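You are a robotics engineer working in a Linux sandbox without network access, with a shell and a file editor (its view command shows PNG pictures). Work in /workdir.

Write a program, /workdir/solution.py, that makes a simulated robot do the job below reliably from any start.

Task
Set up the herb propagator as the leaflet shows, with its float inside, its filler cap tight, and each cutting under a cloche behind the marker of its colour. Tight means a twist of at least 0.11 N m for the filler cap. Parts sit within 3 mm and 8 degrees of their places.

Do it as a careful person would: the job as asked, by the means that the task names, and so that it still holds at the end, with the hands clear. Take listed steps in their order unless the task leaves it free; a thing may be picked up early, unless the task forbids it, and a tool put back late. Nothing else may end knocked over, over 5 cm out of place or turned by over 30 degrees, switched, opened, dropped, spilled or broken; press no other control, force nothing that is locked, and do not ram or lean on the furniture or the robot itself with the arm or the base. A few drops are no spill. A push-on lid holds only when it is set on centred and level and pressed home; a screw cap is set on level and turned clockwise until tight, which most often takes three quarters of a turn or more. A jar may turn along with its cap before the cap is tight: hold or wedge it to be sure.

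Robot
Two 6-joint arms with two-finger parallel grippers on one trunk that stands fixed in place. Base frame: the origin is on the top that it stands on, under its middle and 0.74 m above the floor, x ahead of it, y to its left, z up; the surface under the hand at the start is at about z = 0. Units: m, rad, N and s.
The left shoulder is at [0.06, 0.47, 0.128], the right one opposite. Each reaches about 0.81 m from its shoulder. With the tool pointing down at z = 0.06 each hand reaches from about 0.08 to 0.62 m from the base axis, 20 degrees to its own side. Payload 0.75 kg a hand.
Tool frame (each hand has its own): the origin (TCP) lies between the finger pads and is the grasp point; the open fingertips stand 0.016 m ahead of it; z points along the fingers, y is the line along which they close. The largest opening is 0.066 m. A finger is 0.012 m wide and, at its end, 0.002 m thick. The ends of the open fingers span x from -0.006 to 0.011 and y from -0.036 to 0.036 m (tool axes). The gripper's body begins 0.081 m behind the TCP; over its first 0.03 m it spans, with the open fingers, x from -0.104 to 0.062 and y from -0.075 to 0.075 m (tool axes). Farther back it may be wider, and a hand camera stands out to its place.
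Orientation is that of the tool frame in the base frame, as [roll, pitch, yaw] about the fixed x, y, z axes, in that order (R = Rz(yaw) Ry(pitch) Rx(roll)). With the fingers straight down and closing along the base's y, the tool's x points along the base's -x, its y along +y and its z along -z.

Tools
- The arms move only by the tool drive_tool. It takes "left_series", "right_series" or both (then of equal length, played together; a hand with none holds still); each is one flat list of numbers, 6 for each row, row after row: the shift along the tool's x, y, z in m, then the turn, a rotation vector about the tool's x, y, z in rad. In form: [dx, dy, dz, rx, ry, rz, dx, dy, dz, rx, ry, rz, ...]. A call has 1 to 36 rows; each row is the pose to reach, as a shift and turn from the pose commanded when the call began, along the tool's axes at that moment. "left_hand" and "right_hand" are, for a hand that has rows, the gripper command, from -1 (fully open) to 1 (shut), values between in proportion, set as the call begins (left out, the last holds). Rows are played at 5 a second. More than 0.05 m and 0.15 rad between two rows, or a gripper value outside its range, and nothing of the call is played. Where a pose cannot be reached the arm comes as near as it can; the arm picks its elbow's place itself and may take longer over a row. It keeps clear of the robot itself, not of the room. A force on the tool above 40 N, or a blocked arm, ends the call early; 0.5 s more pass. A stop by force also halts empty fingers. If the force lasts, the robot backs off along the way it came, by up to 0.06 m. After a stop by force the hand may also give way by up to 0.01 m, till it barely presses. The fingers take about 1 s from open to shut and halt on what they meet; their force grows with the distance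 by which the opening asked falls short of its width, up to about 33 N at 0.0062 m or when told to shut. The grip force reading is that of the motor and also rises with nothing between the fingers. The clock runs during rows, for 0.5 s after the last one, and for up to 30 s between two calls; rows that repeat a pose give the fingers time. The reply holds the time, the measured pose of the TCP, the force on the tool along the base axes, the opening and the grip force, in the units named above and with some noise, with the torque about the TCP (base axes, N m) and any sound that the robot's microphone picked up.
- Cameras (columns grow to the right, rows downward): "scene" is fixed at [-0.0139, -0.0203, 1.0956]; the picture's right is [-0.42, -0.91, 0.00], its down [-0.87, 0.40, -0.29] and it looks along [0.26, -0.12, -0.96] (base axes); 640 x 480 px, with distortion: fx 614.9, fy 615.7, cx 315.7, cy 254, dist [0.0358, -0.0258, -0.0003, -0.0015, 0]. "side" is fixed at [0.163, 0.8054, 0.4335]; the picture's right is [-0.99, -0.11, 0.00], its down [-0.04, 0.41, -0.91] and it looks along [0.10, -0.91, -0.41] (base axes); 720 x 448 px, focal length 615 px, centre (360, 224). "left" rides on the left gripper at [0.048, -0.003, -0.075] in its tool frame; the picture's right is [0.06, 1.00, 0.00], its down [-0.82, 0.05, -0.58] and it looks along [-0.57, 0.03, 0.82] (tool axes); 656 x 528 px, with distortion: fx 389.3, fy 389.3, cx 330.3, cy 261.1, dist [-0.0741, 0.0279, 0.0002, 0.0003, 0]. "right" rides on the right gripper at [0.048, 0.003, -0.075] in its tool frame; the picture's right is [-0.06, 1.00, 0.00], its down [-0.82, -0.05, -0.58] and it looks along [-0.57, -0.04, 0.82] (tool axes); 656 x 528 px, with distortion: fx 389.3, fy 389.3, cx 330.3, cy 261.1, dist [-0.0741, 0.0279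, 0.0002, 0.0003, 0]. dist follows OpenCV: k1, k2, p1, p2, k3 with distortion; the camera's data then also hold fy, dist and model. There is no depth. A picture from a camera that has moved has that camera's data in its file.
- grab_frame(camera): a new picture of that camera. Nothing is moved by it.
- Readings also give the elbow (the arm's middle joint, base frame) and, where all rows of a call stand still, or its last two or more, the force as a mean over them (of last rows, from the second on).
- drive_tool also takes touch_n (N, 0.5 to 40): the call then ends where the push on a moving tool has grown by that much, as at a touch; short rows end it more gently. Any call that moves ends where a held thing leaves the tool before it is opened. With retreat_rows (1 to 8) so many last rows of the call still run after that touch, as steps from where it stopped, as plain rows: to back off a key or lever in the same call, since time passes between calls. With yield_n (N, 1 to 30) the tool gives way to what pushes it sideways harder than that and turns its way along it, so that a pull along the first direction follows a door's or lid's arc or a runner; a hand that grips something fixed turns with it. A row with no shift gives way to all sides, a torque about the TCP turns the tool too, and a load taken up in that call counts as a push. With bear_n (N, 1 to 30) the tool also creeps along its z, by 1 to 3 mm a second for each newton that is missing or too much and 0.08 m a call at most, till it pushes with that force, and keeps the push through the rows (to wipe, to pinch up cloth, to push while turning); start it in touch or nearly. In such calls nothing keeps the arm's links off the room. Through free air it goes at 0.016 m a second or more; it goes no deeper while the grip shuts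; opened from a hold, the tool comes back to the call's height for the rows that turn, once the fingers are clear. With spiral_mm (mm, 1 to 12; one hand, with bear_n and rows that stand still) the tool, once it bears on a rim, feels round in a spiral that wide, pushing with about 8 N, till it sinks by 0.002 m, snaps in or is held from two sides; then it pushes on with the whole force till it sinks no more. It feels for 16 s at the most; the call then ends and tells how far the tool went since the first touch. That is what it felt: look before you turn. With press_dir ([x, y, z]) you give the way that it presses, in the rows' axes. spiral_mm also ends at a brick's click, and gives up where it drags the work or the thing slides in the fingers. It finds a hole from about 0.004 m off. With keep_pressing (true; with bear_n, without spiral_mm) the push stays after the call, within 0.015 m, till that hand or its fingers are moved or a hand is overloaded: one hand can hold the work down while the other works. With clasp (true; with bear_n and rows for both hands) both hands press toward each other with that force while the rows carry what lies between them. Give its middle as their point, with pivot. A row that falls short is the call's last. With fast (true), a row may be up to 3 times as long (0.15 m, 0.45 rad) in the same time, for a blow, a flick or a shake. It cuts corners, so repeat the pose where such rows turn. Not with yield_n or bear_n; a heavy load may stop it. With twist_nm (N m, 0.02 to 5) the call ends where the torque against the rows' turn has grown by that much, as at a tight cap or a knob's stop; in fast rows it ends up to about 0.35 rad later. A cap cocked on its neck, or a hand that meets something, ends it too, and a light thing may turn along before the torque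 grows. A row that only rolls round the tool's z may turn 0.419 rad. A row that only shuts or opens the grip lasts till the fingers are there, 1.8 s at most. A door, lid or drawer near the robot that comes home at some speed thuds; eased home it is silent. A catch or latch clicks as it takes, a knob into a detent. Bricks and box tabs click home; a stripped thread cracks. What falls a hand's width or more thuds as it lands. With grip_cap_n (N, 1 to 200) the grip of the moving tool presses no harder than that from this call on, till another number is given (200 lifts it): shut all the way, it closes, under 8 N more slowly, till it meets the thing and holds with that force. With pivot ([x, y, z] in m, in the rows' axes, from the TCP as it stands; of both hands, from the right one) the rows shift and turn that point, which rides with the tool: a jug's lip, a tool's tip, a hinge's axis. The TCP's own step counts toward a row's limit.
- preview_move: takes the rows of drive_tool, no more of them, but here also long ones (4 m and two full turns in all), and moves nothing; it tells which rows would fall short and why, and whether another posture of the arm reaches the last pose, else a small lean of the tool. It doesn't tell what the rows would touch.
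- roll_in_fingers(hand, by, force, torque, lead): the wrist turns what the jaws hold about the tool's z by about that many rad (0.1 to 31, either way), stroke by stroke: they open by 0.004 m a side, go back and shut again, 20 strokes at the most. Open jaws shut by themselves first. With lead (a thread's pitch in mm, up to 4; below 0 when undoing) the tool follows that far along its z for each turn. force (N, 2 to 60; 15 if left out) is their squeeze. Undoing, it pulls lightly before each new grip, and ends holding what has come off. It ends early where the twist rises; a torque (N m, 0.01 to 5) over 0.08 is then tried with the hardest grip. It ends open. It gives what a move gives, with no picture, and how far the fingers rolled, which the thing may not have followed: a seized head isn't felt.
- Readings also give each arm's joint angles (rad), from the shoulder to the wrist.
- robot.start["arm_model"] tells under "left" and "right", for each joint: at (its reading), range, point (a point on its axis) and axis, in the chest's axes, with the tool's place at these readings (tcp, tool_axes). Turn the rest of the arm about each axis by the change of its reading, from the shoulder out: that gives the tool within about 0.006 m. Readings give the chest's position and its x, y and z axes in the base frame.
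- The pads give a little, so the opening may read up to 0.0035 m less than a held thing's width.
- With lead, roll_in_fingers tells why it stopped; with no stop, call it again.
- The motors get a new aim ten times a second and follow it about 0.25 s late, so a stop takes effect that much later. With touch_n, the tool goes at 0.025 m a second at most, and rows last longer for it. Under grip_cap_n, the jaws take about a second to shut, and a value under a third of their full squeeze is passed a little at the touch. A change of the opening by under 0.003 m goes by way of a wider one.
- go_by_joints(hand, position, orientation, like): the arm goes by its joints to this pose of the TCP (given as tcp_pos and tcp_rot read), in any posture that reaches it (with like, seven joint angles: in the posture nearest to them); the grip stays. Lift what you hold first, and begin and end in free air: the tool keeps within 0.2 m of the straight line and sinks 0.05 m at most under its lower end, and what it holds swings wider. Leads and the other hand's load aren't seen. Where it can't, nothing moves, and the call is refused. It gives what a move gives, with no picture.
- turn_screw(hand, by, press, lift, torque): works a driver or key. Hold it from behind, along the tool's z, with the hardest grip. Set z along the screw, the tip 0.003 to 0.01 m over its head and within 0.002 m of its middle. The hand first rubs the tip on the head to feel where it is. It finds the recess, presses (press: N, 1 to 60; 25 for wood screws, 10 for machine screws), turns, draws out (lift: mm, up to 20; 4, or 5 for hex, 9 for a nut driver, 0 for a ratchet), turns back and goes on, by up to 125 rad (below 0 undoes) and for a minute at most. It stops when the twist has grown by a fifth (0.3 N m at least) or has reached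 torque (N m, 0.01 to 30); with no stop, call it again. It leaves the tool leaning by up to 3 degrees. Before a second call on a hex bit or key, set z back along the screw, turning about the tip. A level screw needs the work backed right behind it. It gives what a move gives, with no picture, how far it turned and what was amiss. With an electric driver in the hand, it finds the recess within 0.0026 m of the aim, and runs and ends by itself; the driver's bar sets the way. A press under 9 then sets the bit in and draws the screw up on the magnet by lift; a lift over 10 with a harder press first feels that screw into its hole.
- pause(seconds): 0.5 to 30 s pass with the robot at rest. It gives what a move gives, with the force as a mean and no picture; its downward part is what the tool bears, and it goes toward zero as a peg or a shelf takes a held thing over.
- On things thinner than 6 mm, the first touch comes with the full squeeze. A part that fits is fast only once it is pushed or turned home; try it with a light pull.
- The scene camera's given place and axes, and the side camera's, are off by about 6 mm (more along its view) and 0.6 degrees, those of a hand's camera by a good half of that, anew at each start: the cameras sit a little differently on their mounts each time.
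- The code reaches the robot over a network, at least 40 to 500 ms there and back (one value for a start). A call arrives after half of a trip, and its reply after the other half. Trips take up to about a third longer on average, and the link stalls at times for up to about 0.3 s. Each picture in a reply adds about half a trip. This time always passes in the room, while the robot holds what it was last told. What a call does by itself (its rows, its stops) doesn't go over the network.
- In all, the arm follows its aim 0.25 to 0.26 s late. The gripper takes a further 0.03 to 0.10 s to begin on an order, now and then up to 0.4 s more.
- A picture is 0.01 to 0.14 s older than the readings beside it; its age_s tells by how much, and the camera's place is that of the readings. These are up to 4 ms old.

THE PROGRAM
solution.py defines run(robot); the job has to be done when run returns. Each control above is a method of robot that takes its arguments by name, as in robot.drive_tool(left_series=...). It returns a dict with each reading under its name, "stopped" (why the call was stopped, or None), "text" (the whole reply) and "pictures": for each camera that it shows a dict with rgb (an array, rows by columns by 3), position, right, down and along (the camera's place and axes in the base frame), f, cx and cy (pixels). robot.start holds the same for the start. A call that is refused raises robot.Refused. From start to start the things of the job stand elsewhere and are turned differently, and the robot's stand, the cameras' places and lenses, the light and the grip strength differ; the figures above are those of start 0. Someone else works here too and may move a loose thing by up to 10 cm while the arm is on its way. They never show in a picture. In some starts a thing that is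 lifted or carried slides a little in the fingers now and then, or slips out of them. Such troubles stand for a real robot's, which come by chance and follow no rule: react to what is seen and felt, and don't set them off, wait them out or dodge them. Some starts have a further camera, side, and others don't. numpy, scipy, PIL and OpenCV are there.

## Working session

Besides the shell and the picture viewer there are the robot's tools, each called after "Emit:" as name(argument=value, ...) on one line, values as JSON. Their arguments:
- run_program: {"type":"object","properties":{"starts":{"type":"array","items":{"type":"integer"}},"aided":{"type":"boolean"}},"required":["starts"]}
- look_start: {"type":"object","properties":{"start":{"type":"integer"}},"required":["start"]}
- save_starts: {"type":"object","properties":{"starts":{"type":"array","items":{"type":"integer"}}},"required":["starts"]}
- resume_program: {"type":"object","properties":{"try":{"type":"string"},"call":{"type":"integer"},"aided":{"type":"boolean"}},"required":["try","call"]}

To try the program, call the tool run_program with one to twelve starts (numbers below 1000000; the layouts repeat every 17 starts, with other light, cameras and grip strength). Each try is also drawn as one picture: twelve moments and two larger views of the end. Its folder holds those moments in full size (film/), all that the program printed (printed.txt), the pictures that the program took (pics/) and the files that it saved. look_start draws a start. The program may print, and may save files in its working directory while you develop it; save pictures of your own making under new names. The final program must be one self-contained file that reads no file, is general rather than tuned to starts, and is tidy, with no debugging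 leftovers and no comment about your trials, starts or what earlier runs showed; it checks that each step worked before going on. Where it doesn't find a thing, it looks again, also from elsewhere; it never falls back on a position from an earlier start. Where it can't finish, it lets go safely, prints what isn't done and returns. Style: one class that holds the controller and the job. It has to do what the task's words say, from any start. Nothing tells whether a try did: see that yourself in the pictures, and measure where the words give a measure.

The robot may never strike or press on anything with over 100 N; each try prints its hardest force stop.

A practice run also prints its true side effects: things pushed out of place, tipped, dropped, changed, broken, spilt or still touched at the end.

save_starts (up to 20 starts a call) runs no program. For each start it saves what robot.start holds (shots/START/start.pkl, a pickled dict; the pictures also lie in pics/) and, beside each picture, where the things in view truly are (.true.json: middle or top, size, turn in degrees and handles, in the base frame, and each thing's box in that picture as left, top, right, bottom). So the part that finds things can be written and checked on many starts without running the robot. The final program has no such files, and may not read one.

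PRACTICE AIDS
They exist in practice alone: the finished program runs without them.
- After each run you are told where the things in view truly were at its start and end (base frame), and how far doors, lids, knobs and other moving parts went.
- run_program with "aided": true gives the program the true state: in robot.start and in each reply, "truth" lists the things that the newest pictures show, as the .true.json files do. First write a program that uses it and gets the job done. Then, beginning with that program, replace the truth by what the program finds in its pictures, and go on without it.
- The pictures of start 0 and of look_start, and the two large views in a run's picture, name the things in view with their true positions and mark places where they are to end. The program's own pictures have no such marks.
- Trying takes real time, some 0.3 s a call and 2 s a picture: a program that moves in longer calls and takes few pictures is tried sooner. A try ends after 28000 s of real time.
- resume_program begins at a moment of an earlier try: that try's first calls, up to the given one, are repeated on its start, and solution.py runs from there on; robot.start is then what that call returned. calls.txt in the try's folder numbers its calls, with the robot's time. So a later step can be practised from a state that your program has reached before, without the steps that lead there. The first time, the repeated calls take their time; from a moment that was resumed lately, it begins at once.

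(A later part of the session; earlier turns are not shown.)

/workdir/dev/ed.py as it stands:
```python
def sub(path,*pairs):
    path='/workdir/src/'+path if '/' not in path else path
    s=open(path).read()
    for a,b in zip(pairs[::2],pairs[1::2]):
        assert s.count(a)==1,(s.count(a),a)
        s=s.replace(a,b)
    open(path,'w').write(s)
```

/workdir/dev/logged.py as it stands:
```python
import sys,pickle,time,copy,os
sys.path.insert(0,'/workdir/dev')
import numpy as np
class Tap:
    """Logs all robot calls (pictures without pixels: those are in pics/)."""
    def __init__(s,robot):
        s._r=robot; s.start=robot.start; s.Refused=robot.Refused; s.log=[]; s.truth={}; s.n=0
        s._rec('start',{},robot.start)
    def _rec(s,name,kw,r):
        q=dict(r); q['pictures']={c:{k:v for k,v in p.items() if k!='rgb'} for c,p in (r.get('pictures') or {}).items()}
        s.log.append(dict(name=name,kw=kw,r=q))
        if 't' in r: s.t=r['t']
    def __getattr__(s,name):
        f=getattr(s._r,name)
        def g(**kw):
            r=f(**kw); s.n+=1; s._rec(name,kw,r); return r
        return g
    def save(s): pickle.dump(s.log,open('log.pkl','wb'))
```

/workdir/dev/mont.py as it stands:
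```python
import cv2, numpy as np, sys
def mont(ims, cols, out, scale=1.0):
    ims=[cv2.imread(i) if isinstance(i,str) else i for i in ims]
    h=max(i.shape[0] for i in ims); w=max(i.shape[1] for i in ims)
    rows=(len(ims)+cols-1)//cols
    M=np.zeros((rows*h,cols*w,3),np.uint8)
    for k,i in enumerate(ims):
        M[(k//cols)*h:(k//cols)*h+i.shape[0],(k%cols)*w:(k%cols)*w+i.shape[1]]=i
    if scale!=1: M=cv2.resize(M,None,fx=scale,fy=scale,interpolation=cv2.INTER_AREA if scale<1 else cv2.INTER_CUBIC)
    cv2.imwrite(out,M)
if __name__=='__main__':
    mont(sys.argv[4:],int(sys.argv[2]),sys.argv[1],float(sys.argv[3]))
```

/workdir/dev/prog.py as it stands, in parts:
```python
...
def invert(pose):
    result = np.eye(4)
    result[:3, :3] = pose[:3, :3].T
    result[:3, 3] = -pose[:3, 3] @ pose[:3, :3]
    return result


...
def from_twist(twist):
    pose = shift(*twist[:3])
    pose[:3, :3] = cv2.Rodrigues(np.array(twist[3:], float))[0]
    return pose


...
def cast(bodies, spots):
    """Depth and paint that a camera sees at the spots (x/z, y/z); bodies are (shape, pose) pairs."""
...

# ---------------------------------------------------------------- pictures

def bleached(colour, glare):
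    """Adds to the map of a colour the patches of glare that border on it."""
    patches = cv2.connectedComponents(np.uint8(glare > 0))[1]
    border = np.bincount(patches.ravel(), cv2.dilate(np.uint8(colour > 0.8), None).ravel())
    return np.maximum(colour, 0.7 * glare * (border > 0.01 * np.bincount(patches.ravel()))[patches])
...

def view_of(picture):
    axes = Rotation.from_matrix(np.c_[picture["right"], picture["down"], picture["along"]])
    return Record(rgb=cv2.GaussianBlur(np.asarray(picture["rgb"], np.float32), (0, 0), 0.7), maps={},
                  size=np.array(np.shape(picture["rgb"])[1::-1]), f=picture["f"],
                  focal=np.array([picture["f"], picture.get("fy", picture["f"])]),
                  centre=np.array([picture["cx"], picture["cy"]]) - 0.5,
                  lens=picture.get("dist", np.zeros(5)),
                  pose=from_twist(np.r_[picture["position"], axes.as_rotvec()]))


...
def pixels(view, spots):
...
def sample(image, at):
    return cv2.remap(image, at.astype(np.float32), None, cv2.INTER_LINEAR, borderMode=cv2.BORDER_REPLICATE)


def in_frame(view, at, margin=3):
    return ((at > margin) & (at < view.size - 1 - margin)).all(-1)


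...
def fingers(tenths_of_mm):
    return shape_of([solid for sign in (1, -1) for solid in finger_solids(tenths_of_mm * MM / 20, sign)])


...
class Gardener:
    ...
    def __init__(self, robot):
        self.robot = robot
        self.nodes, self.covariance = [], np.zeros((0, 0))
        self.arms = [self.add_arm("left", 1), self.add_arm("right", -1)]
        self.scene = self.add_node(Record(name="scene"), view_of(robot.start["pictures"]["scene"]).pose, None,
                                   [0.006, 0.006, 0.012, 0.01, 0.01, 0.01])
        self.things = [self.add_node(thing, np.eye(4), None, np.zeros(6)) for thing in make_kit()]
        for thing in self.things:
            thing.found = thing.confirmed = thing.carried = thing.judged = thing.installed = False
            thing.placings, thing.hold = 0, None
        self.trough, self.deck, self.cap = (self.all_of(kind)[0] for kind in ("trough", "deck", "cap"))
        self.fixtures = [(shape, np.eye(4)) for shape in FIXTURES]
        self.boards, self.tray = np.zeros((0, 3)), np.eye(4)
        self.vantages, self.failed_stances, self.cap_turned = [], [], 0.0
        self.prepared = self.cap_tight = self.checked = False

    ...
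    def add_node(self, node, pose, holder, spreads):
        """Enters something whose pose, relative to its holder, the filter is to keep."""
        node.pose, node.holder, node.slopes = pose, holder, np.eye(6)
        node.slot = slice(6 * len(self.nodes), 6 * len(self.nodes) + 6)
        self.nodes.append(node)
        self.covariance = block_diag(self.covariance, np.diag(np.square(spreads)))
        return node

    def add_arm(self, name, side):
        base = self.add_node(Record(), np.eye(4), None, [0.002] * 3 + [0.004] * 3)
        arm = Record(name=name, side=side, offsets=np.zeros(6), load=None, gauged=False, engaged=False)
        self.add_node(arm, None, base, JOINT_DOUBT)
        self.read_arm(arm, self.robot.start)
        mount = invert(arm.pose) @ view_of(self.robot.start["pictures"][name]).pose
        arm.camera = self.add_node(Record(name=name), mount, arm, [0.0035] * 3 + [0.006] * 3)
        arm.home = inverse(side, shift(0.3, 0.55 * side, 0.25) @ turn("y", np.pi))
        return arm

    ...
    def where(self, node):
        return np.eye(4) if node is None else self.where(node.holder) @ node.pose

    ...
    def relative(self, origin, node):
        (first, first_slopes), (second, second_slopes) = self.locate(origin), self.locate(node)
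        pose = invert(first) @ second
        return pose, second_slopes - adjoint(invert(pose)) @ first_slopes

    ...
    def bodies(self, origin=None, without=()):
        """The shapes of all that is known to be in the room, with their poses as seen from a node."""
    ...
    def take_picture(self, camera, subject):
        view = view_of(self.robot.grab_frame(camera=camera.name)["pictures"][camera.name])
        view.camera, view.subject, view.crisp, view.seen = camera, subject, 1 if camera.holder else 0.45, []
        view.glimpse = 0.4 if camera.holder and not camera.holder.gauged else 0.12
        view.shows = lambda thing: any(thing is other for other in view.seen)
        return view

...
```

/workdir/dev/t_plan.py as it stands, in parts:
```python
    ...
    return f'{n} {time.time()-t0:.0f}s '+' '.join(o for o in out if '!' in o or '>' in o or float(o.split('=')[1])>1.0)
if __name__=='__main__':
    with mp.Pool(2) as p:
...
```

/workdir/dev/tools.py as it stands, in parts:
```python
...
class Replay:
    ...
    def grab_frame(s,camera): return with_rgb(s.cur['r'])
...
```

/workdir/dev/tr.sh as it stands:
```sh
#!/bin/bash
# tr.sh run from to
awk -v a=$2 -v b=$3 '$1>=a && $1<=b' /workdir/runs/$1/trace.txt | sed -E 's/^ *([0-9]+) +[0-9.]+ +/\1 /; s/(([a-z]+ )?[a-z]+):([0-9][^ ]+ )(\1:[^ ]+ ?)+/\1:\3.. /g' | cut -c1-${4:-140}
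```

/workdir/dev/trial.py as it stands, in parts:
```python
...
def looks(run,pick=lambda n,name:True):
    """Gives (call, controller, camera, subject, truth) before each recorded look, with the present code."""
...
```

```bash
cd /workdir/dev; cat t_see.py t_why.py t_find.py pics.py; ./tr.sh 045_start175 899 962 170 | grep -v "step r" | head -50
```

```text
"""t_see.py run:call ... -- the subject's chosen fit."""
from trial import *
ims=[]
for a in sys.argv[1:]:
    run,k=a.split(':'); K=[int(x) for x in k.split(',')]
    for n,g,cam,sub,T in looks(run,lambda n,_:n in K):
        got=[]; g.hunt=lambda v,t,f:(lambda r:(got.append(r) if t is sub else 0,r)[1])(Gardener.hunt(g,v,t,f))
        v=g.look(cam,sub); F=[f for t,f in v.fits if t is sub]
        ims+=[fit_picture(v,(got or F)[0],400,40)]
mont(ims,4,'/workdir/tmp/m.png',.85)
"""t_why.py run name calls -- silhouette scores, fits and paint maps of a search."""
from trial import *
run,name,calls=sys.argv[1],sys.argv[2],[int(a) for a in sys.argv[3:]]
ims=[]
realm=prog.match_silhouettes; realf=prog.fit_outline; realu=prog.uncovered
for n,g,cam,sub,T in looks(run,lambda n,_:n in calls):
    t=[t for t in g.things if t.name==name][0]; v=g.take_picture(cam,t); S=[]; F=[]; U=[]
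    prog.match_silhouettes=lambda *a:(S.append(realm(*a)),S[-1])[1]
    prog.fit_outline=lambda *a:(F.append(realf(*a)),F[-1])[1]
    prog.uncovered=lambda *a:(U.append(realu(*a)),U[-1])[1]
    O=g.bodies(cam,[t]); recognise(v,g.where(cam),t,t.rests,O)
    print(n,[round(float(max(x[0] for x in s)),2) for s in S],[f'{f.share:.2f}/{f.edges.exposed:.2f}/{f.surprise:.0f}' for f in F if f],[(x['centre'],x['tilt']) for x in T or [] if NAMES.get(x['name'])==name],f3(g.middle(t)))
    m=paint_map(v,next(iter(t.paints)))
    ims+=[np.uint8(v.rgb[...,::-1]),np.uint8(np.dstack([m*255]*2+[np.maximum(m,(1-U[0])*.4)*255]))]
mont(ims,4,'/workdir/tmp/m.png',.55)
"""t_find.py run name from to -- fresh searches for a thing in the recorded looks."""
from trial import *
run,name,a,b=sys.argv[1],sys.argv[2],int(sys.argv[3]),int(sys.argv[4]); ims=[]
for n,g,cam,sub,T in looks(run,lambda n,_:a<=n<=b):
    t=[t for t in g.things if t.name==name][0]; v=g.take_picture(cam,t); t0=time.time(); f=g.search(v,t); dt=time.time()-t0
    true=[(x['centre'],x['tilt']) for x in T if NAMES.get(x['name'])==name]
    if f:
        g.adopt(v,t,f); F=[x for y,x in getattr(v,'fits',[]) if y is t]
        print(n,cam.name,'%.1fs score %.2f'%(dt,f.score),f3(g.middle(t),1000,0),'tilt %.0f'%np.degrees(angle_between(g.where(t)[:3,2],Z)),'share',[round(x.share,2) for x in F[:1]],true)
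        if F: ims.append(fit_picture(v,max(F,key=lambda x:x.share),300,25))
    else: print(n,cam.name,'none',true)
if ims: mont(ims[:12],4,'/workdir/tmp/m.png',.9)
"""pics.py run c1 c2 ... -- montage of the pictures of these calls."""
from trial import *
from PIL import Image
L=load_log(sys.argv[1]); ims=[]
for c in sys.argv[2:]:
    r=with_rgb(L[int(c)]['r']); ims+=[Image.fromarray(np.uint8(p['rgb'])) for p in r['pictures'].values()]
n=min(len(ims),3); W,H=460,370
im=Image.new('RGB',(n*W,(len(ims)+n-1)//n*H))
for i,f in enumerate(ims): im.paste(f.resize((W,H)),(i%n*W,i//n*H))
im.save('/workdir/tmp/m.png')
899 look#235 right  deck:0.95/s1/e0.43 blue cutting:0.92/s1/e1.00 chg[0.2 -0.1 -0.2] tilt0.6 ERR[-4.6 -2.5 1.9]1
899 VERIFY blue cutting True [1.5 19.4 -14.6] rot [0.9 -0.1 -7.4]
899 == SNAP put the yellow cutting in cpu 629
902 travel r [374 -325 251] w65.9
903 look#236 right  deck:0.29/s0/e0.30X
904 travel r [266 -257 177] w65.9
905 look#237 right  deck:0.71/s7/e0.38 yellow cutting:0.61/s0/e1.00 .. chg[10.8 18.8 0.1] tilt100.3 ERR[-4.8 -0.8 -4.0]-2
906 travel r [205 -233 165] w65.9
907 look#238 right  chg[-0.0 0.1 -0.0] tilt100.3
908 travel r [294 -556 252] w65.9
909 look#239 scene  deck:0.96/s0/e0.44
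910 travel r [318 -288 167] w65.9
911 look#240 right  yellow cutting:0.87/s2/e0.87 chg[-1.5 3.4 4.3] tilt103.0 ERR[-6.7 -3.1 -1.1]1
911 PLAN yellow cutting right (1, 110, 0) 6.8 TABLE [259 -260 25]
912 travel r [305 -260 91] w48.4
914 look#241 right  yellow cutting:0.53/s2/e1.00 .. chg[0.4 0.1 2.1] tilt102.4 ERR[-6.3 -3.1 1.1]0
916 look#242 right  yellow cutting:0.37/s1/e1.00X .. chg[0.0 0.0 0.0] tilt102.4
916 TROUBLE Setback: the yellow cutting isn't where it was.
916 == SNAP put the yellow cutting in cpu 644
922 travel r [131 -373 214] w66.2
923 look#243 right  yellow marker:0.16/s0/e0.62X .. 
924 travel r [259 -229 155] w66.2
925 look#244 right  chg[-0.1 -0.1 -0.0] tilt89.9
926 travel r [258 -283 177] w66.2
927 look#245 right  deck:0.72/s5/e0.41 chg[0.2 -0.2 -0.0] tilt102.2
928 travel r [291 -555 250] w66.2
929 look#246 scene  deck:0.96/s0/e0.44
930 travel r [279 -268 175] w66.2
931 look#247 right  yellow cutting:0.84/s2/e0.86 chg[-1.7 3.9 4.7] tilt102.9 ERR[-7.1 -2.6 -0.6]1
932 travel r [258 -368 152] w66.2
933 look#248 right  chg[-0.0 0.0 -0.0] tilt0.0 ERR[0.9 -109.4 -0.4]0
934 travel r [193 -295 175] w66.2
935 look#249 right  chg[0.0 0.0 -0.0] tilt0.0 ERR[1.0 -109.4 -0.4]0
936 travel r [234 -220 175] w66.2
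937 look#250 right  chg[0.0 0.0 0.0] tilt0.0 ERR[1.0 -109.4 -0.4]0
937 SURVEY missing, doubt ['yellow marker'] []
937 PLAN yellow cutting right (1, 110, 0) 6.8 TABLE [260 -260 29]
938 travel r [243 -204 84] w48.5
940 look#251 right  yellow cutting:0.71/s1/e0.65 chg[0.1 0.3 -0.2] tilt101.8 ERR[-6.3 -2.4 2.7]-0
946 look#252 right  yellow cutting:0.00/s0/e0.47X .. red marker:0.05/s1/e0.58X chg[1.8 1.4 1.5] tilt101.2 ERR[-8.5 -2.0 4.1]-1
960 advance left 7.4
960 TROUBLE Setback: the fingers met something on their way to the yellow cutting.
960 == SNAP put the yellow cutting in cpu 670
```

```bash
cd /workdir/dev; python t_why.py 045_start175 "yellow cutting" 905 907 914 916 925 927 940 946
```

```text
905 [0.46, 0.54, 0.48, 0.54, 0.46, 0.5, 0.48, 0.52, 0.41, 0.49, 0.46, 0.49, 0.24, 0.37, 0.39, 0.45, 0.35, 0.48, 0.36, 0.47, 0.38, 0.55, 0.58, 0.6] ['0.16/0.98/14', '0.16/1.00/0', '0.59/1.00/1', '0.67/1.00/62', '0.14/0.86/1'] [([0.266, -0.257, 0.026], 102)] [266.8 -236.9 22.5]
907 [0.46, 0.52, 0.48, 0.48, 0.39, 0.46, 0.46, 0.52] ['0.37/0.91/4', '0.27/0.96/3', '0.18/0.91/3', '0.15/0.98/0', '0.10/0.94/0', '0.21/0.98/1', '0.10/0.89/0'] [([0.266, -0.257, 0.026], 102)] [261.2 -257.8 22.0]
914 [0.55, 0.71, 0.64, 0.65] ['0.39/1.00/9', '0.20/0.92/3', '0.33/1.00/24', '0.33/1.00/1', '0.15/0.96/25', '0.14/1.00/1', '0.22/0.89/1', '0.17/1.00/0'] [([0.266, -0.257, 0.026], 102)] [259.3 -260.1 24.9]
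916 [0.47, 0.6, 0.57, 0.54] ['0.07/1.00/0', '0.08/1.00/0', '0.11/1.00/3', '0.15/0.95/0'] [([0.266, -0.257, 0.026], 102)] [259.7 -260.1 27.1]
925 [0.5, 0.58, 0.58, 0.58] ['0.22/0.57/2', '0.24/0.70/18', '0.11/0.63/0', '0.14/0.68/0'] [([0.266, -0.257, 0.026], 102)] [259.5 -259.9 27.2]
927 [0.48, 0.6, 0.6, 0.54, 0.49, 0.51, 0.49, 0.54, 0.48, 0.53, 0.49, 0.53, 0.24, 0.38, 0.38, 0.45, 0.31, 0.42, 0.41, 0.46, 0.36, 0.47, 0.35, 0.48] ['0.20/0.98/14', '0.20/0.93/0', '0.17/0.79/3'] [([0.266, -0.257, 0.026], 102)] [259.8 -262.4 22.2]
940 [0.37, 0.52, 0.56, 0.52, 0.5, 0.45, 0.55, 0.46] ['0.09/0.62/4', '0.23/0.56/18', '0.00/0.67/0', '0.11/0.71/0', '0.07/0.36/0'] [([0.266, -0.257, 0.026], 102)] [259.6 -259.7 28.8]
946 [0.32, 0.49, 0.58, 0.46, 0.42, 0.62, 0.55, 0.52] ['0.24/0.51/3', '0.11/0.35/2', '0.36/0.26/1', '0.24/0.63/5', '0.00/0.66/0', '0.23/0.56/4'] [([0.27, -0.256, 0.026], 102)] [259.7 -259.4 28.7]
```

View /workdir/tmp/m.png

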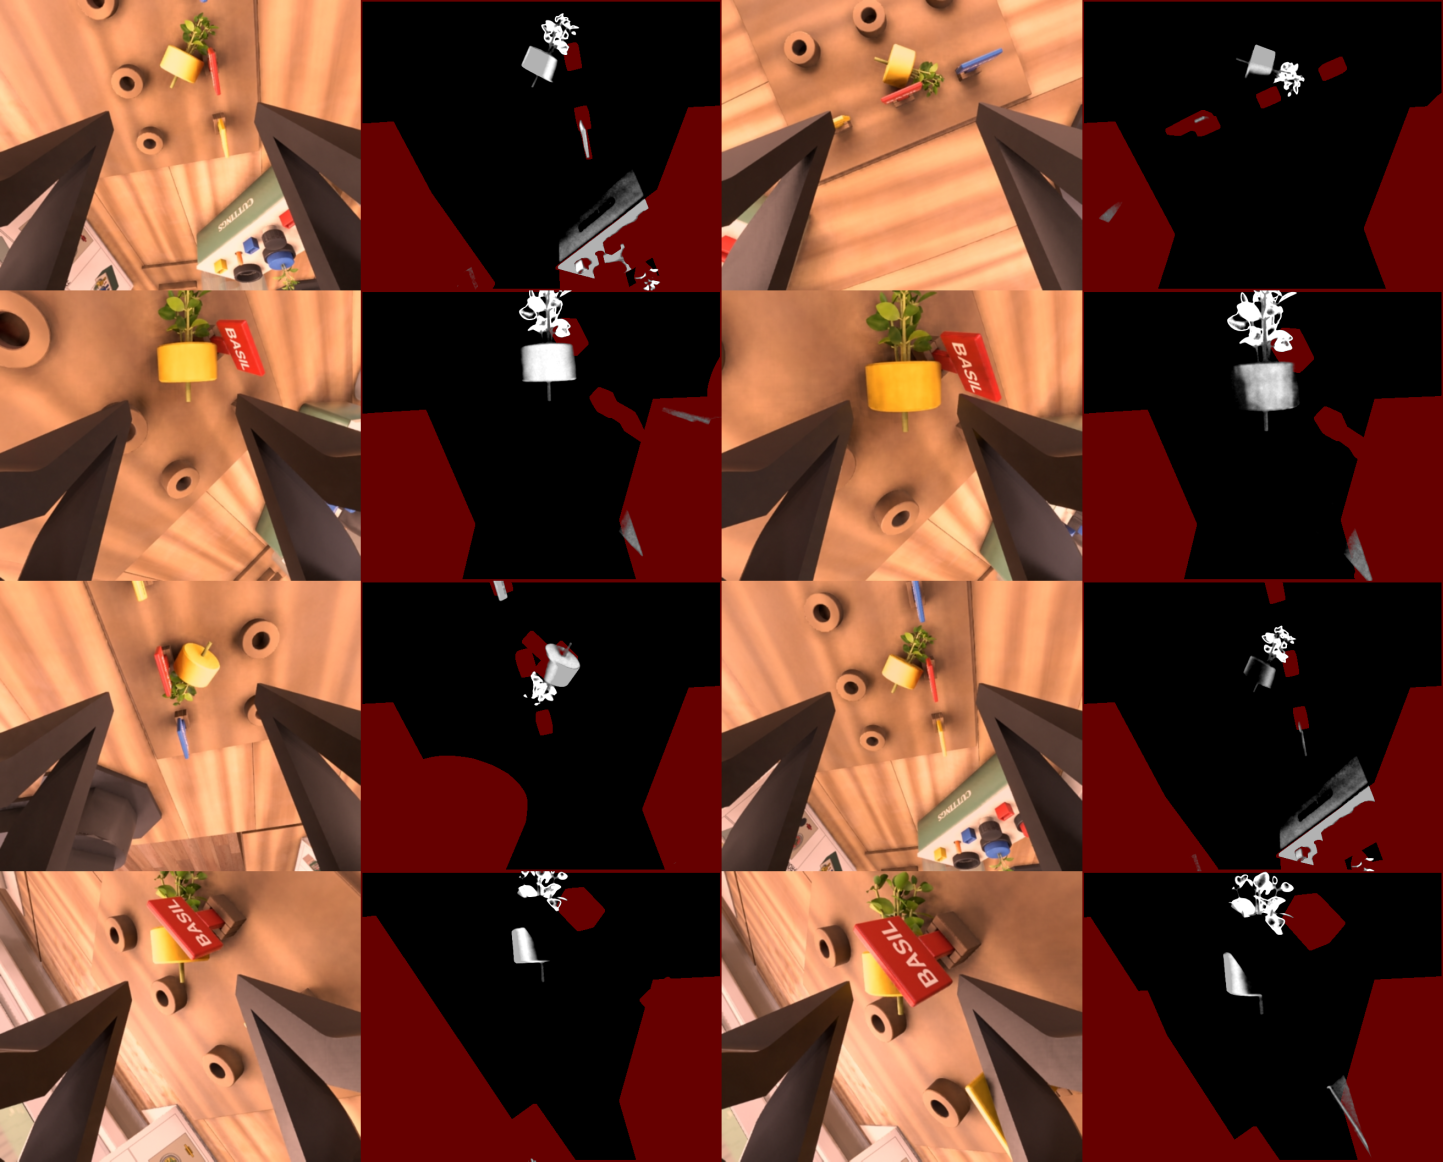

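```bash
cd /workdir/dev; ls ../shots | wc -l; ls ../shots/5 ../shots/5/pics; cat tools.py | head -80; ls ../runs | awk -F_ '{print $1}' | uniq -c | tr '\n' ' '; ls ../runs/*/looks.pkl | wc -l
```

```text
94
../shots/5:
pics
start.pkl

../shots/5/pics:
000_left.json
000_left.png
000_left.true.json
000_right.json
000_right.png
000_right.true.json
000_scene.json
000_scene.png
000_scene.true.json
000_side.json
000_side.png
000_side.true.json
import sys,pickle,json,glob,time,cv2,numpy as np
sys.path.insert(0,'/workdir/dev')
import os,importlib.util
if os.environ.get('PROG'):
    _s=importlib.util.spec_from_file_location('prog',f"/workdir/runs/{os.environ['PROG']}/prog_used.py"); sys.modules['prog']=importlib.util.module_from_spec(_s); _s.loader.exec_module(sys.modules['prog'])
import prog
from prog import *
from mont import mont
np.set_printoptions(precision=3,suppress=True,linewidth=170)
NAMES={'stoneware trough':'trough','level float':'float','pot deck':'deck','net pot':'pot','basil cutting':'red cutting','sage cutting':'blue cutting','oregano cutting':'yellow cutting',
 'basil marker':'red marker','sage marker':'blue marker','oregano marker':'yellow marker','cloche':'cloche','filler cap':'cap'}
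def truth_of(layout):
    out=[]
    for n in (layout%17,layout%17+17):
        for f in glob.glob(f'/workdir/shots/{n}/pics/*.true.json'):
            for x in json.load(open(f))['things']:
                if not any(o['name']==x['name'] and norm(np.subtract(o['centre'],x['centre']))<0.03 for o in out): out.append(x)
    return out
def truth_start(n):
    out=[]
    for f in glob.glob(f'/workdir/shots/{n}/pics/*.true.json'):
        for x in json.load(open(f))['things']:
            if not any(o['name']==x['name'] and norm(np.subtract(o['centre'],x['centre']))<0.03 for o in out): out.append(x)
    return out
def errors(g,truth):
    res={}
    for i,t in enumerate(g.things):
        if not t.found: continue
        c=[x for x in truth if NAMES.get(x['name'])==t.name]
        if c:
            x=min(c,key=lambda x:norm(g.middle(t)-x['centre'])); P=g.where(t)
            res[i]=(g.middle(t)-x['centre']-(P[:3,2]*.0035 if t.kind=='deck' else 0), np.degrees(angle_between(P[:3,2],Z))-x['tilt'], (np.degrees(np.arctan2(P[1,0],P[0,0]))-x['yaw']+180)%360-180)
    return res
def overlay(g,view,scale=2,rgb=None):
    im=np.ascontiguousarray((view.rgb if rgb is None else rgb)[:,:,::-1].astype(np.uint8)); im=cv2.resize(im,None,fx=scale,fy=scale,interpolation=cv2.INTER_CUBIC)
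    for t in g.things:
        if not t.found: continue
        pose=g.relative(view.camera,t)[0]
        if carry(pose,t.shape.middle)[2]<0.02: continue
        e=visible_edges(view,t.shape,pose,g.bodies(view.camera,[t]))
        col=(0,255,0) if any(t is s for s in getattr(view,'seen',[])) else (255,0,255)
        for p in pixels(view,e.spots): cv2.circle(im,tuple(int(round(v)) for v in (p+.5)*scale-.5),1,col,-1)
    return im
def load_log(run):
    run=run if run.startswith('/') else f'/workdir/runs/{run}'
    L=pickle.load(open(run+'/log.pkl','rb'))
    files=[f for f in sorted(glob.glob(run+'/pics/*.png'),key=lambda f:int(f.split('/')[-1].split('_')[0])) if not f.split('/')[-1].startswith('000_')]
    k=0
    for e in L:
        for c,p in e['r']['pictures'].items():
            if e['name']=='start': p['file']=f'{run}/pics/000_{c}.png'
            else: p['file']=files[k] if k<len(files) else None; k+=1
    return L
def origin(run):
    import os
    f=f'/workdir/runs/{run}/resumed'
    return origin(open(f).read().split('/')[3]) if os.path.exists(f) else run
def with_rgb(r):
    return {**r,'pictures':{c:{**p,'rgb':cv2.imread(p['file'])[:,:,::-1]} for c,p in r['pictures'].items()}}
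class Replay:
    def __init__(s,run): s.L=load_log(run); s.start=with_rgb(load_log(origin(run))[0]['r'])
    def grab_frame(s,camera): return with_rgb(s.cur['r'])
    def frames(s,g):
        for e in s.L[1:]:
            if e['name']=='grab_frame':
                s.cur=e; c=e['kw']['camera']
                yield g.scene if c=='scene' else g.arms[c=='right'].camera
            elif 'left_tcp_pos' in e['r']:
                for a in g.arms: g.read_arm(a,e['r'])
SURVEYS=['009_start0']+[f'010_start{n}' for n in (1,2,3,5,7,8,10,11,12,13,15,16)]
def fit_picture(view,fit,size=500,pad=15):
    seen=carry(fit.pose,fit.edges.points); P=pixels(view,spots_of(seen))
    lo=np.maximum(P.min(0)-pad,0).astype(int); hi=np.minimum(P.max(0)+pad,view.size).astype(int); k=size/(hi-lo).max()
    im=cv2.resize(np.ascontiguousarray(view.rgb[lo[1]:hi[1],lo[0]:hi[0],::-1]).astype(np.uint8),None,fx=k,fy=k,interpolation=cv2.INTER_CUBIC)
    for p,m in zip(P,fit.matched): cv2.circle(im,tuple(int(round(v)) for v in (p-lo+.5)*k-.5),1,(255,255,0) if m else (255,0,255),-1)
    cv2.putText(im,f'{fit.share:.2f} s{fit.surprise:.0f} e{fit.edges.exposed:.2f}',(3,14),0,0.5,(0,0,255),1)
    return im
class Spy(Gardener):
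    def measure(s,view,thing,*a,**k):
        f=super().measure(view,thing,*a,**k)
      1 002       1 003       2 004       1 005       3 006       1 007       1 009      12 010       1 011       1 012       1 013       1 014       1 015       3 016       1 017       8 018       1 019       2 020       9 021       8 025       8 026       8 027       8 028       1 029       1 030       1 031       1 032       8 033       1 034       1 035       1 036       1 037       1 038       1 039       1 040       1 041       1 042       2 043       1 044       8 045 72
```

```bash
cd /workdir/dev; cat > t_cast.py <<'EOF'
"""Collects the colours of known surfaces in recorded looks."""
from trial import *
from multiprocessing import Pool
def one(run):
    out=[]; k=0
    for n,g,cam,sub,T in looks(run):
        k+=1
        if k%3 and cam.name!='scene' and k>12: continue
        try: v=g.take_picture(cam,sub)
        except Exception: continue
        sp=np.stack(np.meshgrid(np.linspace(-.8,.8,110),np.linspace(-.64,.64,88)),-1).reshape(-1,2)*(390/v.f)
        B=g.bodies(cam,[t for t in g.things if not t.confirmed])
        d,p=cast(B,sp); p=p.astype('U12')
        if cam.holder:
            a=cam.holder; df,pf=cast([(fingers(round(a.opening*1e4)),g.relative(cam,a)[0])],sp)
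            p[(pf!='')&(df<=d+1e-6)]='finger'
        P=p.reshape(88,110); at=pixels(v,sp.reshape(88,110,2)); rgb=sample(v.rgb,at); rec=dict(run=run,n=n,cam=cam.name,z=g.where(cam)[2,3],mean=rgb.reshape(-1,3).mean(0))
        for name in ('finger','white','yellow','red','blue','green','black','paper',''):
            m=cv2.erode(np.uint8((P==name)&in_frame(v,at)),np.ones((3,3) if name!='finger' else (5,5),np.uint8))>0
            if m.sum()>=6: rec[name or 'wood']=np.median(rgb[m],0)
        out.append(rec)
    return out
if __name__=='__main__':
    runs=[f.split('/')[-2] for f in sorted(glob.glob('/workdir/runs/*/looks.pkl')) if not os.path.exists(f.replace('looks.pkl','resumed'))]
    with Pool(2) as p: R=sum(p.map(one,runs),[])
    pickle.dump(R,open('/workdir/tmp/cast.pkl','wb')); print(len(runs),len(R))
EOF
time python t_cast.py
python - <<'EOF'
import pickle,numpy as np,collections
R=pickle.load(open('/workdir/tmp/cast.pkl','rb'))
ch=lambda c:np.log((c[[0,2]]+2)/(c[1]+2))
G=collections.defaultdict(list)
for r in R: G[r['run'],r['cam']].append(r)
rows=[]
for k,L in G.items():
    if k[1]!='right': continue
    o={}
    for n in ('finger','white','paper','wood','yellow','red'):
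        c=[ch(r[n]) for r in L if n in r and r[n].max()<250]
        o[n]=(np.median(c,0),np.std(c,0)) if c else (np.full(2,np.nan),)*2
    rows.append((k,o))
rows.sort(key=lambda x:x[1]['finger'][0][0])
for k,o in rows[:6]+rows[6:-10:4]+rows[-10:]: print(k[0][-8:].ljust(9),' '.join(f"{n[:2]} {m[0]:5.2f} {m[1]:5.2f}"+(f" ±{s[0]:.2f}" if n in('finger','white') else '') for n,(m,s) in o.items()))
EOF
```

```text
58 4464
_start65  fi -0.06 -0.00 ±0.03 wh   nan   nan ±nan pa -0.05 -0.03 wo  0.05 -0.17 ye  0.08 -0.98 re  0.98 -0.03
start110  fi -0.04  0.07 ±0.03 wh -0.06  0.06 ±0.01 pa -0.06  0.02 wo  0.07 -0.12 ye  0.10 -1.10 re  1.03  0.00
start124  fi  0.00  0.04 ±0.04 wh -0.02  0.01 ±0.00 pa  0.01 -0.01 wo  0.13 -0.17 ye  0.14 -1.26 re  1.09 -0.06
start124  fi  0.00  0.04 ±0.03 wh -0.02  0.02 ±0.00 pa  0.01 -0.01 wo  0.13 -0.17 ye  0.14 -1.23 re  1.06 -0.02
start185  fi  0.02 -0.04 ±0.03 wh -0.01 -0.05 ±0.01 pa  0.01 -0.08 wo  0.14 -0.25 ye  0.17 -1.10 re  0.97 -0.11
start182  fi  0.05  0.01 ±0.04 wh  0.01  0.00 ±0.01 pa  0.06 -0.07 wo  0.15 -0.17 ye  0.20 -1.29 re  1.15 -0.05
start147  fi  0.05 -0.07 ±0.03 wh  0.02 -0.06 ±0.00 pa  0.01 -0.04 wo  0.15 -0.23 ye  0.18 -1.32 re  0.99 -0.17
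_start64  fi  0.07 -0.09 ±0.04 wh   nan   nan ±nan pa  0.03 -0.10 wo  0.14 -0.23 ye  0.18 -1.08 re  0.84 -0.10
1_start3  fi  0.07 -0.04 ±0.03 wh  0.03 -0.03 ±0.02 pa  0.06 -0.08 wo  0.17 -0.22 ye  0.19 -1.27 re  1.07 -0.11
_start15  fi  0.08 -0.11 ±0.03 wh  0.05 -0.11 ±0.01 pa  0.07 -0.09 wo  0.21 -0.32 ye  0.21 -1.22 re  1.06 -0.17
_start67  fi  0.09 -0.02 ±0.04 wh  0.06 -0.03 ±0.01 pa  0.07 -0.04 wo  0.21 -0.23 ye  0.20 -1.24 re  1.07 -0.07
start113  fi  0.10 -0.16 ±0.04 wh  0.06 -0.12 ±0.02 pa  0.02 -0.10 wo  0.20 -0.32 ye  0.20 -1.32 re  1.06 -0.25
start104  fi  0.11 -0.08 ±0.04 wh  0.05 -0.04 ±0.01 pa  0.06 -0.06 wo  0.18 -0.22 ye  0.25 -1.32 re  1.15 -0.17
start133  fi  0.12 -0.12 ±0.03 wh  0.08 -0.12 ±0.01 pa  0.11 -0.13 wo  0.23 -0.31 ye  0.25 -1.32 re  1.19 -0.22
start116  fi  0.12 -0.13 ±0.04 wh  0.03 -0.10 ±0.02 pa  0.09 -0.11 wo  0.21 -0.30 ye  0.24 -1.22 re  0.98 -0.19
start121  fi  0.13 -0.12 ±0.04 wh  0.06 -0.09 ±0.01 pa  0.06 -0.10 wo  0.20 -0.24 ye  0.25 -1.15 re  1.20 -0.15
1_start8  fi  0.14 -0.15 ±0.04 wh  0.10 -0.10 ±0.01 pa  0.10 -0.12 wo  0.23 -0.27 ye  0.27 -1.37 re  1.12 -0.21
start181  fi  0.15 -0.02 ±0.03 wh  0.09 -0.04 ±0.02 pa  0.10 -0.01 wo  0.22 -0.22 ye  0.26 -1.32 re  1.00 -0.19
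_start12  fi  0.15 -0.14 ±0.04 wh  0.12 -0.15 ±0.03 pa  0.10 -0.14 wo  0.25 -0.33 ye  0.29 -1.33 re  1.18 -0.24
start108  fi  0.16 -0.13 ±0.05 wh  0.08 -0.10 ±0.00 pa  0.13 -0.13 wo  0.23 -0.29 ye  0.27 -1.02 re  0.85 -0.18
start170  fi  0.16 -0.07 ±0.05 wh  0.04 -0.04 ±0.01 pa  0.12 -0.08 wo  0.26 -0.28 ye  0.27 -1.28 re  1.31 -0.23
start106  fi  0.16 -0.13 ±0.04 wh  0.08 -0.10 ±0.03 pa  0.11 -0.08 wo  0.24 -0.30 ye  0.24 -1.16 re  1.07 -0.18
start108  fi  0.17 -0.12 ±0.06 wh  0.07 -0.09 ±0.04 pa  0.13 -0.14 wo  0.24 -0.29 ye  0.27 -1.00 re  0.88 -0.19
start108  fi  0.17 -0.11 ±0.06 wh  0.09 -0.11 ±0.00 pa  0.13 -0.13 wo  0.23 -0.29 ye  0.29 -1.52 re  0.98 -0.17
start120  fi  0.17 -0.13 ±0.05 wh  0.11 -0.10 ±0.01 pa  0.16 -0.14 wo  0.26 -0.29 ye  0.28 -1.42 re  1.23 -0.18
start106  fi  0.17 -0.12 ±0.04 wh  0.09 -0.11 ±0.02 pa  0.10 -0.09 wo  0.24 -0.29 ye  0.26 -1.15 re  1.12 -0.19
start175  fi  0.37 -0.18 ±0.03 wh  0.30 -0.19 ±0.00 pa  0.28 -0.13 wo  0.45 -0.38 ye  0.46 -1.23 re  1.11 -0.34
real	2m47.545s
user	3m59.983s
sys	0m9.048s
```

```bash
cd /workdir/dev; python - <<'EOF'
from tools import *
import collections
R=pickle.load(open('/workdir/tmp/cast.pkl','rb'))
ch=lambda c:np.log((c[...,[0,2]]+2)/(c[...,1:2]+2))
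G=collections.defaultdict(list)
for r in R: G[r['run'],r['cam']].append(r)
def est(rgb,lo,hi):
    p=cv2.blur(rgb.astype(np.float32),(5,5))[::8,::8].reshape(-1,3)
    p=p[(p.max(1)<250)&(p[:,1]>np.quantile(p[:,1],.3))]
    c=ch(p); w=c[:,0]-c[:,1]; a,b=np.quantile(w,[lo,hi])
    return np.median(c[(w>=a)&(w<=b)],0)
for cams in (('left','right'),('scene',)):
    E=collections.defaultdict(list); W=[]
    for (run,cam),L in G.items():
        if cam not in cams: continue
        ref=np.median([ch(r['wood']) for r in L if 'wood' in r],0); W.append(ref)
        rgb=cv2.imread(f'/workdir/runs/{run}/pics/000_{cam}.png')[...,::-1]
        for k in ((0,1),(.3,.9),(.5,.9),(.6,.95)): E[k].append(est(rgb,*k)-ref)
    print(cams,len(W),np.median(W,0),np.std(W,0))
    for k,e in E.items(): print('  ',k,np.mean(e,0),np.std(e,0),np.abs(e-np.mean(e,0)).max(0))
A={c:np.array([est(cv2.imread(f'/workdir/shots/{n}/pics/000_{c}.png')[...,::-1],.5,.9) for n in range(94)]) for c in ('left','right','scene')}
for c,a in A.items(): print(c,np.quantile(a,[0,.02,.1,.5,.9,.98,1],axis=0).T, np.argsort(a[:,0])[[0,1,-3,-2,-1]])
EOF
```

```text
('left', 'right') 116 [ 0.204 -0.271] [0.043 0.048]
   (0, 1) [-0.069  0.069] [0.05  0.044] [0.109 0.116]
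   (0.3, 0.9) [-0.03  0.04] [0.045 0.051] [0.14 0.15]
   (0.5, 0.9) [-0.006  0.008] [0.033 0.038] [0.149 0.156]
   (0.6, 0.95) [ 0.009 -0.011] [0.015 0.023] [0.067 0.09 ]
('scene',) 58 [ 0.188 -0.244] [0.032 0.049]
   (0, 1) [-0.006  0.019] [0.021 0.024] [0.069 0.091]
   (0.3, 0.9) [ 0.011 -0.007] [0.015 0.019] [0.065 0.071]
   (0.5, 0.9) [ 0.022 -0.027] [0.015 0.017] [0.062 0.066]
   (0.6, 0.95) [ 0.029 -0.038] [0.016 0.019] [0.06  0.068]
left [[ 0.041  0.067  0.123  0.182  0.243  0.279  0.347]
 [-0.37  -0.349 -0.33  -0.243 -0.177 -0.128 -0.089]] [42 93 12 52 61]
right [[ 0.061  0.151  0.17   0.211  0.257  0.277  0.344]
 [-0.379 -0.362 -0.339 -0.274 -0.219 -0.186 -0.147]] [65 90 26 14 47]
scene [[ 0.122  0.152  0.168  0.205  0.245  0.274  0.289]
 [-0.375 -0.363 -0.322 -0.272 -0.225 -0.182 -0.176]] [66 93 46 12 59]
```

```bash
cd /workdir/dev; python - <<'EOF'
from tools import *
for run,cam in (('045_start175','right'),('045_start175','left'),('045_start185','right')):
    F=sorted(glob.glob(f'/workdir/runs/{run}/pics/*_{cam}.png'))[::12][:8]
    print(run,cam,[ (tuple(np.quantile(cv2.imread(f)[...,::-1].reshape(-1,3),.9995,axis=0).astype(int)),round(float((cv2.imread(f)[...,2]>250).mean()),2)) for f in F].__repr__().replace('np.int64',''))
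EOF
cat t_share.py t_looks.py | head -60
```

```text
045_start175 right [(((255), (232), (212)), 0.24), (((255), (247), (222)), 0.31), (((255), (241), (231)), 0.25), (((255), (237), (215)), 0.38), (((255), (222), (203)), 0.18), (((255), (255), (235)), 0.43), (((255), (239), (187)), 0.36), (((255), (220), (206)), 0.13)]
045_start175 left [(((255), (255), (255)), 0.1), (((244), (248), (246)), 0.0), (((253), (240), (219)), 0.01), (((250), (244), (231)), 0.0), (((248), (239), (220)), 0.0), (((251), (251), (242)), 0.0), (((255), (255), (255)), 0.1), (((255), (255), (255)), 0.13)]
045_start185 right [(((255), (255), (255)), 0.02), (((244), (254), (255)), 0.0), (((250), (255), (255)), 0.0), (((255), (255), (255)), 0.1), (((249), (255), (249)), 0.0), (((254), (255), (255)), 0.0), (((255), (255), (255)), 0.05), (((243), (252), (255)), 0.0)]
"""t_share.py kind runs... -- first-fit share of the subject in each recorded look, for variants of a paint map."""
from trial import *
import multiprocessing as mp, importlib
kind=sys.argv[1]; runs=[os.path.basename(d) for a in sys.argv[2:] for d in sorted(glob.glob(f'/workdir/runs/{a}*')) if os.path.exists(d+'/looks.pkl')]
from variants import VARIANTS
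def one(run):
    R=[[] for _ in VARIANTS]; W=[[] for _ in VARIANTS]
    for n,g,cam,sub,T in looks(run,lambda n,name:name.endswith(kind)):
        if not sub.found or (run=='026_start108' and n>660): continue
        v=g.take_picture(cam,sub); given=sub.pose
        for i,setup in enumerate(VARIANTS):
            setup(); v.maps={}
            sub.pose=given; f=g.measure(v,sub)
            sub.pose=given@shift(.012,0); w=g.measure(v,sub)
            if f and w: R[i].append(f.share); W[i].append(w.share)
    return run+' '+' | '.join('%.2f %.2f %.2f w%.2f'%(*np.percentile(r,[0,20,50]),max(w)) for r,w in zip(R,W) if r)
with mp.Pool(2) as p:
    for x in p.imap(one,runs): print(x,flush=True)
"""t_looks.py kind run... -- re-evaluates the looks at a kind of thing; prints those with large errors."""
from trial import *
kind=sys.argv[1]; S=[]
for run in sys.argv[2:]:
    for n,g,cam,sub,T in looks(run,lambda n,name:kind in name and name):
        v=g.look(cam,sub); i=[t is sub for t in g.things].index(True); E=errors(g,T) if T else {}
        F=[f for t,f in getattr(v,'fits',[]) if t is sub]
        if F: S.append((F[0].share,F[0].edges.exposed,len(F)>1,abs(E[i][1]) if i in E else 0))
        if F and (len(F)>1 or i in E and abs(E[i][1])>5):
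            print(run,n,sub.name,'held' if hasattr(sub.holder,'offsets') else '',' '.join(f'{f.share:.2f}/e{f.edges.exposed:.2f}' for f in F[:1]+sorted(F[1:],key=lambda f:-f.share)[:3]),'shown' if v.shows(sub) else 'NOT',f3(E[i][0])+' %.0f'%E[i][1] if i in E else '')
S=np.array(S); print(len(S),'share',np.percentile(S[:,0],[5,25,50]),'exp',np.percentile(S[:,1],[5,25,50]),'hunts',S[:,2].sum(),'tilt err',np.percentile(S[:,3],[50,90]))
```

```bash
cd /workdir/dev && cp prog.py ../tmp/prog_045.py && python - <<'EOF'
from ed import sub
sub('c_vision.py', '''def view_of(picture):
    axes = Rotation.from_matrix(np.c_[picture["right"], picture["down"], picture["along"]])
    return Record(rgb=cv2.GaussianBlur(np.asarray(picture["rgb"], np.float32), (0, 0), 0.7), maps={},
                  size=np.array(np.shape(picture["rgb"])[1::-1]), f=picture["f"],
                  focal=np.array([picture["f"], picture.get("fy", picture["f"])]),
                  centre=np.array([picture["cx"], picture["cy"]]) - 0.5,
                  lens=picture.get("dist", np.zeros(5)),
                  pose=from_twist(np.r_[picture["position"], axes.as_rotvec()]))
''', '''def tint_of(picture):
    """A picture's colour cast, told from the wood, which is the warmest of all large surfaces."""
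    colours = cv2.blur(np.asarray(picture["rgb"], np.float32), (5, 5))[::8, ::8].reshape(-1, 3) + 2
    colours = colours[(colours.max(1) < 252) & (colours[:, 1] >= np.quantile(colours[:, 1], 0.3))]
    hues = (colours / colours[:, 1:2])[np.argsort(colours[:, 0] / colours[:, 2])]
    return np.median([WOOD, *hues[int(0.6 * len(hues)):int(0.95 * len(hues))]], axis=0) / WOOD


def balanced(rgb, tint):
    """Takes a cast out of a picture. A channel that was cut off is guessed from the other two."""
    r, g, b = np.moveaxis(np.minimum(rgb / tint, 255), -1, 0)
    b = np.maximum(b, (rgb[..., 2] > 250) * g)
    r = np.maximum(r, (rgb[..., 0] > 250) * np.minimum(1.25 * g, 2 * g - b))
    return np.float32(np.minimum(np.dstack([r, g, b]), 255))


def pose_of(picture):
    axes = Rotation.from_matrix(np.c_[picture["right"], picture["down"], picture["along"]])
    return from_twist(np.r_[picture["position"], axes.as_rotvec()])


def view_of(picture, tint):
    return Record(rgb=cv2.GaussianBlur(balanced(np.asarray(picture["rgb"]), tint), (0, 0), 0.7), maps={},
                  size=np.array(np.shape(picture["rgb"])[1::-1]), f=picture["f"],
                  focal=np.array([picture["f"], picture.get("fy", picture["f"])]),
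                  centre=np.array([picture["cx"], picture["cy"]]) - 0.5, lens=picture.get("dist", np.zeros(5)))
''', '''# ---------------------------------------------------------------- pictures

''', '''# ---------------------------------------------------------------- pictures

WOOD = np.array([1.24, 1, 0.755])


''')
sub('e_filter.py', '''        self.scene = self.add_node(Record(name="scene"), view_of(robot.start["pictures"]["scene"]).pose, None,
                                   [0.006, 0.006, 0.012, 0.01, 0.01, 0.01])
''', '''        self.scene = self.add_camera("scene", None, [0.006, 0.006, 0.012, 0.01, 0.01, 0.01])
''', '''        mount = invert(arm.pose) @ view_of(self.robot.start["pictures"][name]).pose
        arm.camera = self.add_node(Record(name=name), mount, arm, [0.0035] * 3 + [0.006] * 3)
''', '''        arm.camera = self.add_camera(name, arm, [0.0035] * 3 + [0.006] * 3)
''', '''    def add_arm(self, name, side):
''', '''    def add_camera(self, name, arm, spreads):
        picture = self.robot.start["pictures"][name]
        mount = invert(self.where(arm)) @ pose_of(picture)
        return self.add_node(Record(name=name, tints=[tint_of(picture)]), mount, arm, spreads)

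    def add_arm(self, name, side):
''', '''        view = view_of(self.robot.grab_frame(camera=camera.name)["pictures"][camera.name])
''', '''        picture = self.robot.grab_frame(camera=camera.name)["pictures"][camera.name]
        camera.tints.append(tint_of(picture))
        view = view_of(picture, np.median(camera.tints, axis=0))
''')
EOF
cd /workdir; ./build.sh; python dev/lint.py; cd dev; python t_why.py 045_start175 "yellow cutting" 905 907 914 916 925 927 940 946
```

```text
unused function run
unused function __init__
905 [0.5, 0.83, 0.71, 0.81] ['0.78/1.00/2', '0.76/1.00/53', '0.14/1.00/0', '0.27/0.92/0', '0.25/0.90/6', '0.13/0.92/0', '0.23/0.91/0', '0.21/0.97/0'] [([0.266, -0.257, 0.026], 102)] [266.8 -236.9 22.5]
907 [0.49, 0.82, 0.78, 0.78] ['0.58/1.00/4', '0.73/1.00/6', '0.16/1.00/8', '0.19/0.88/1', '0.29/0.84/53', '0.29/0.88/1', '0.24/0.80/1', '0.24/0.90/3'] [([0.266, -0.257, 0.026], 102)] [261.2 -257.8 22.0]
914 [0.61, 0.88, 0.71, 0.86] ['0.65/1.00/26', '0.81/0.98/3', '0.40/0.80/7', '0.22/1.00/0', '0.13/1.00/1', '0.20/1.00/8', '0.17/0.82/1', '0.22/1.00/3'] [([0.266, -0.257, 0.026], 102)] [259.3 -260.1 24.9]
916 [0.64, 0.87, 0.68, 0.86] ['0.56/0.90/7', '0.42/0.95/6', '0.24/0.82/1', '0.20/1.00/7', '0.24/1.00/4', '0.23/0.94/5', '0.17/0.84/2', '0.15/0.87/0'] [([0.266, -0.257, 0.026], 102)] [259.7 -260.1 27.1]
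925 [0.47, 0.55, 0.55, 0.47] ['0.46/0.71/9', '0.40/0.69/40', '0.18/0.64/21', '0.10/0.74/0'] [([0.266, -0.257, 0.026], 102)] [259.5 -259.9 27.2]
927 [0.34, 0.54, 0.58, 0.59, 0.11, 0.29, 0.42, 0.14] ['0.11/0.87/0', '0.03/0.80/0', '0.07/0.88/0'] [([0.266, -0.257, 0.026], 102)] [259.8 -262.4 22.2]
940 [0.48, 0.63, 0.61, 0.6] ['0.28/0.64/1', '0.19/0.49/3', '0.78/0.64/116', '0.05/0.74/0', '0.15/0.80/3', '0.16/0.79/1'] [([0.266, -0.257, 0.026], 102)] [259.6 -259.7 28.8]
946 [0.39, 0.53, 0.58, 0.52, 0.22, 0.4, 0.47, 0.34] ['0.47/0.59/45', '0.20/0.60/10', '0.23/0.56/2'] [([0.27, -0.256, 0.026], 102)] [259.7 -259.4 28.7]
```

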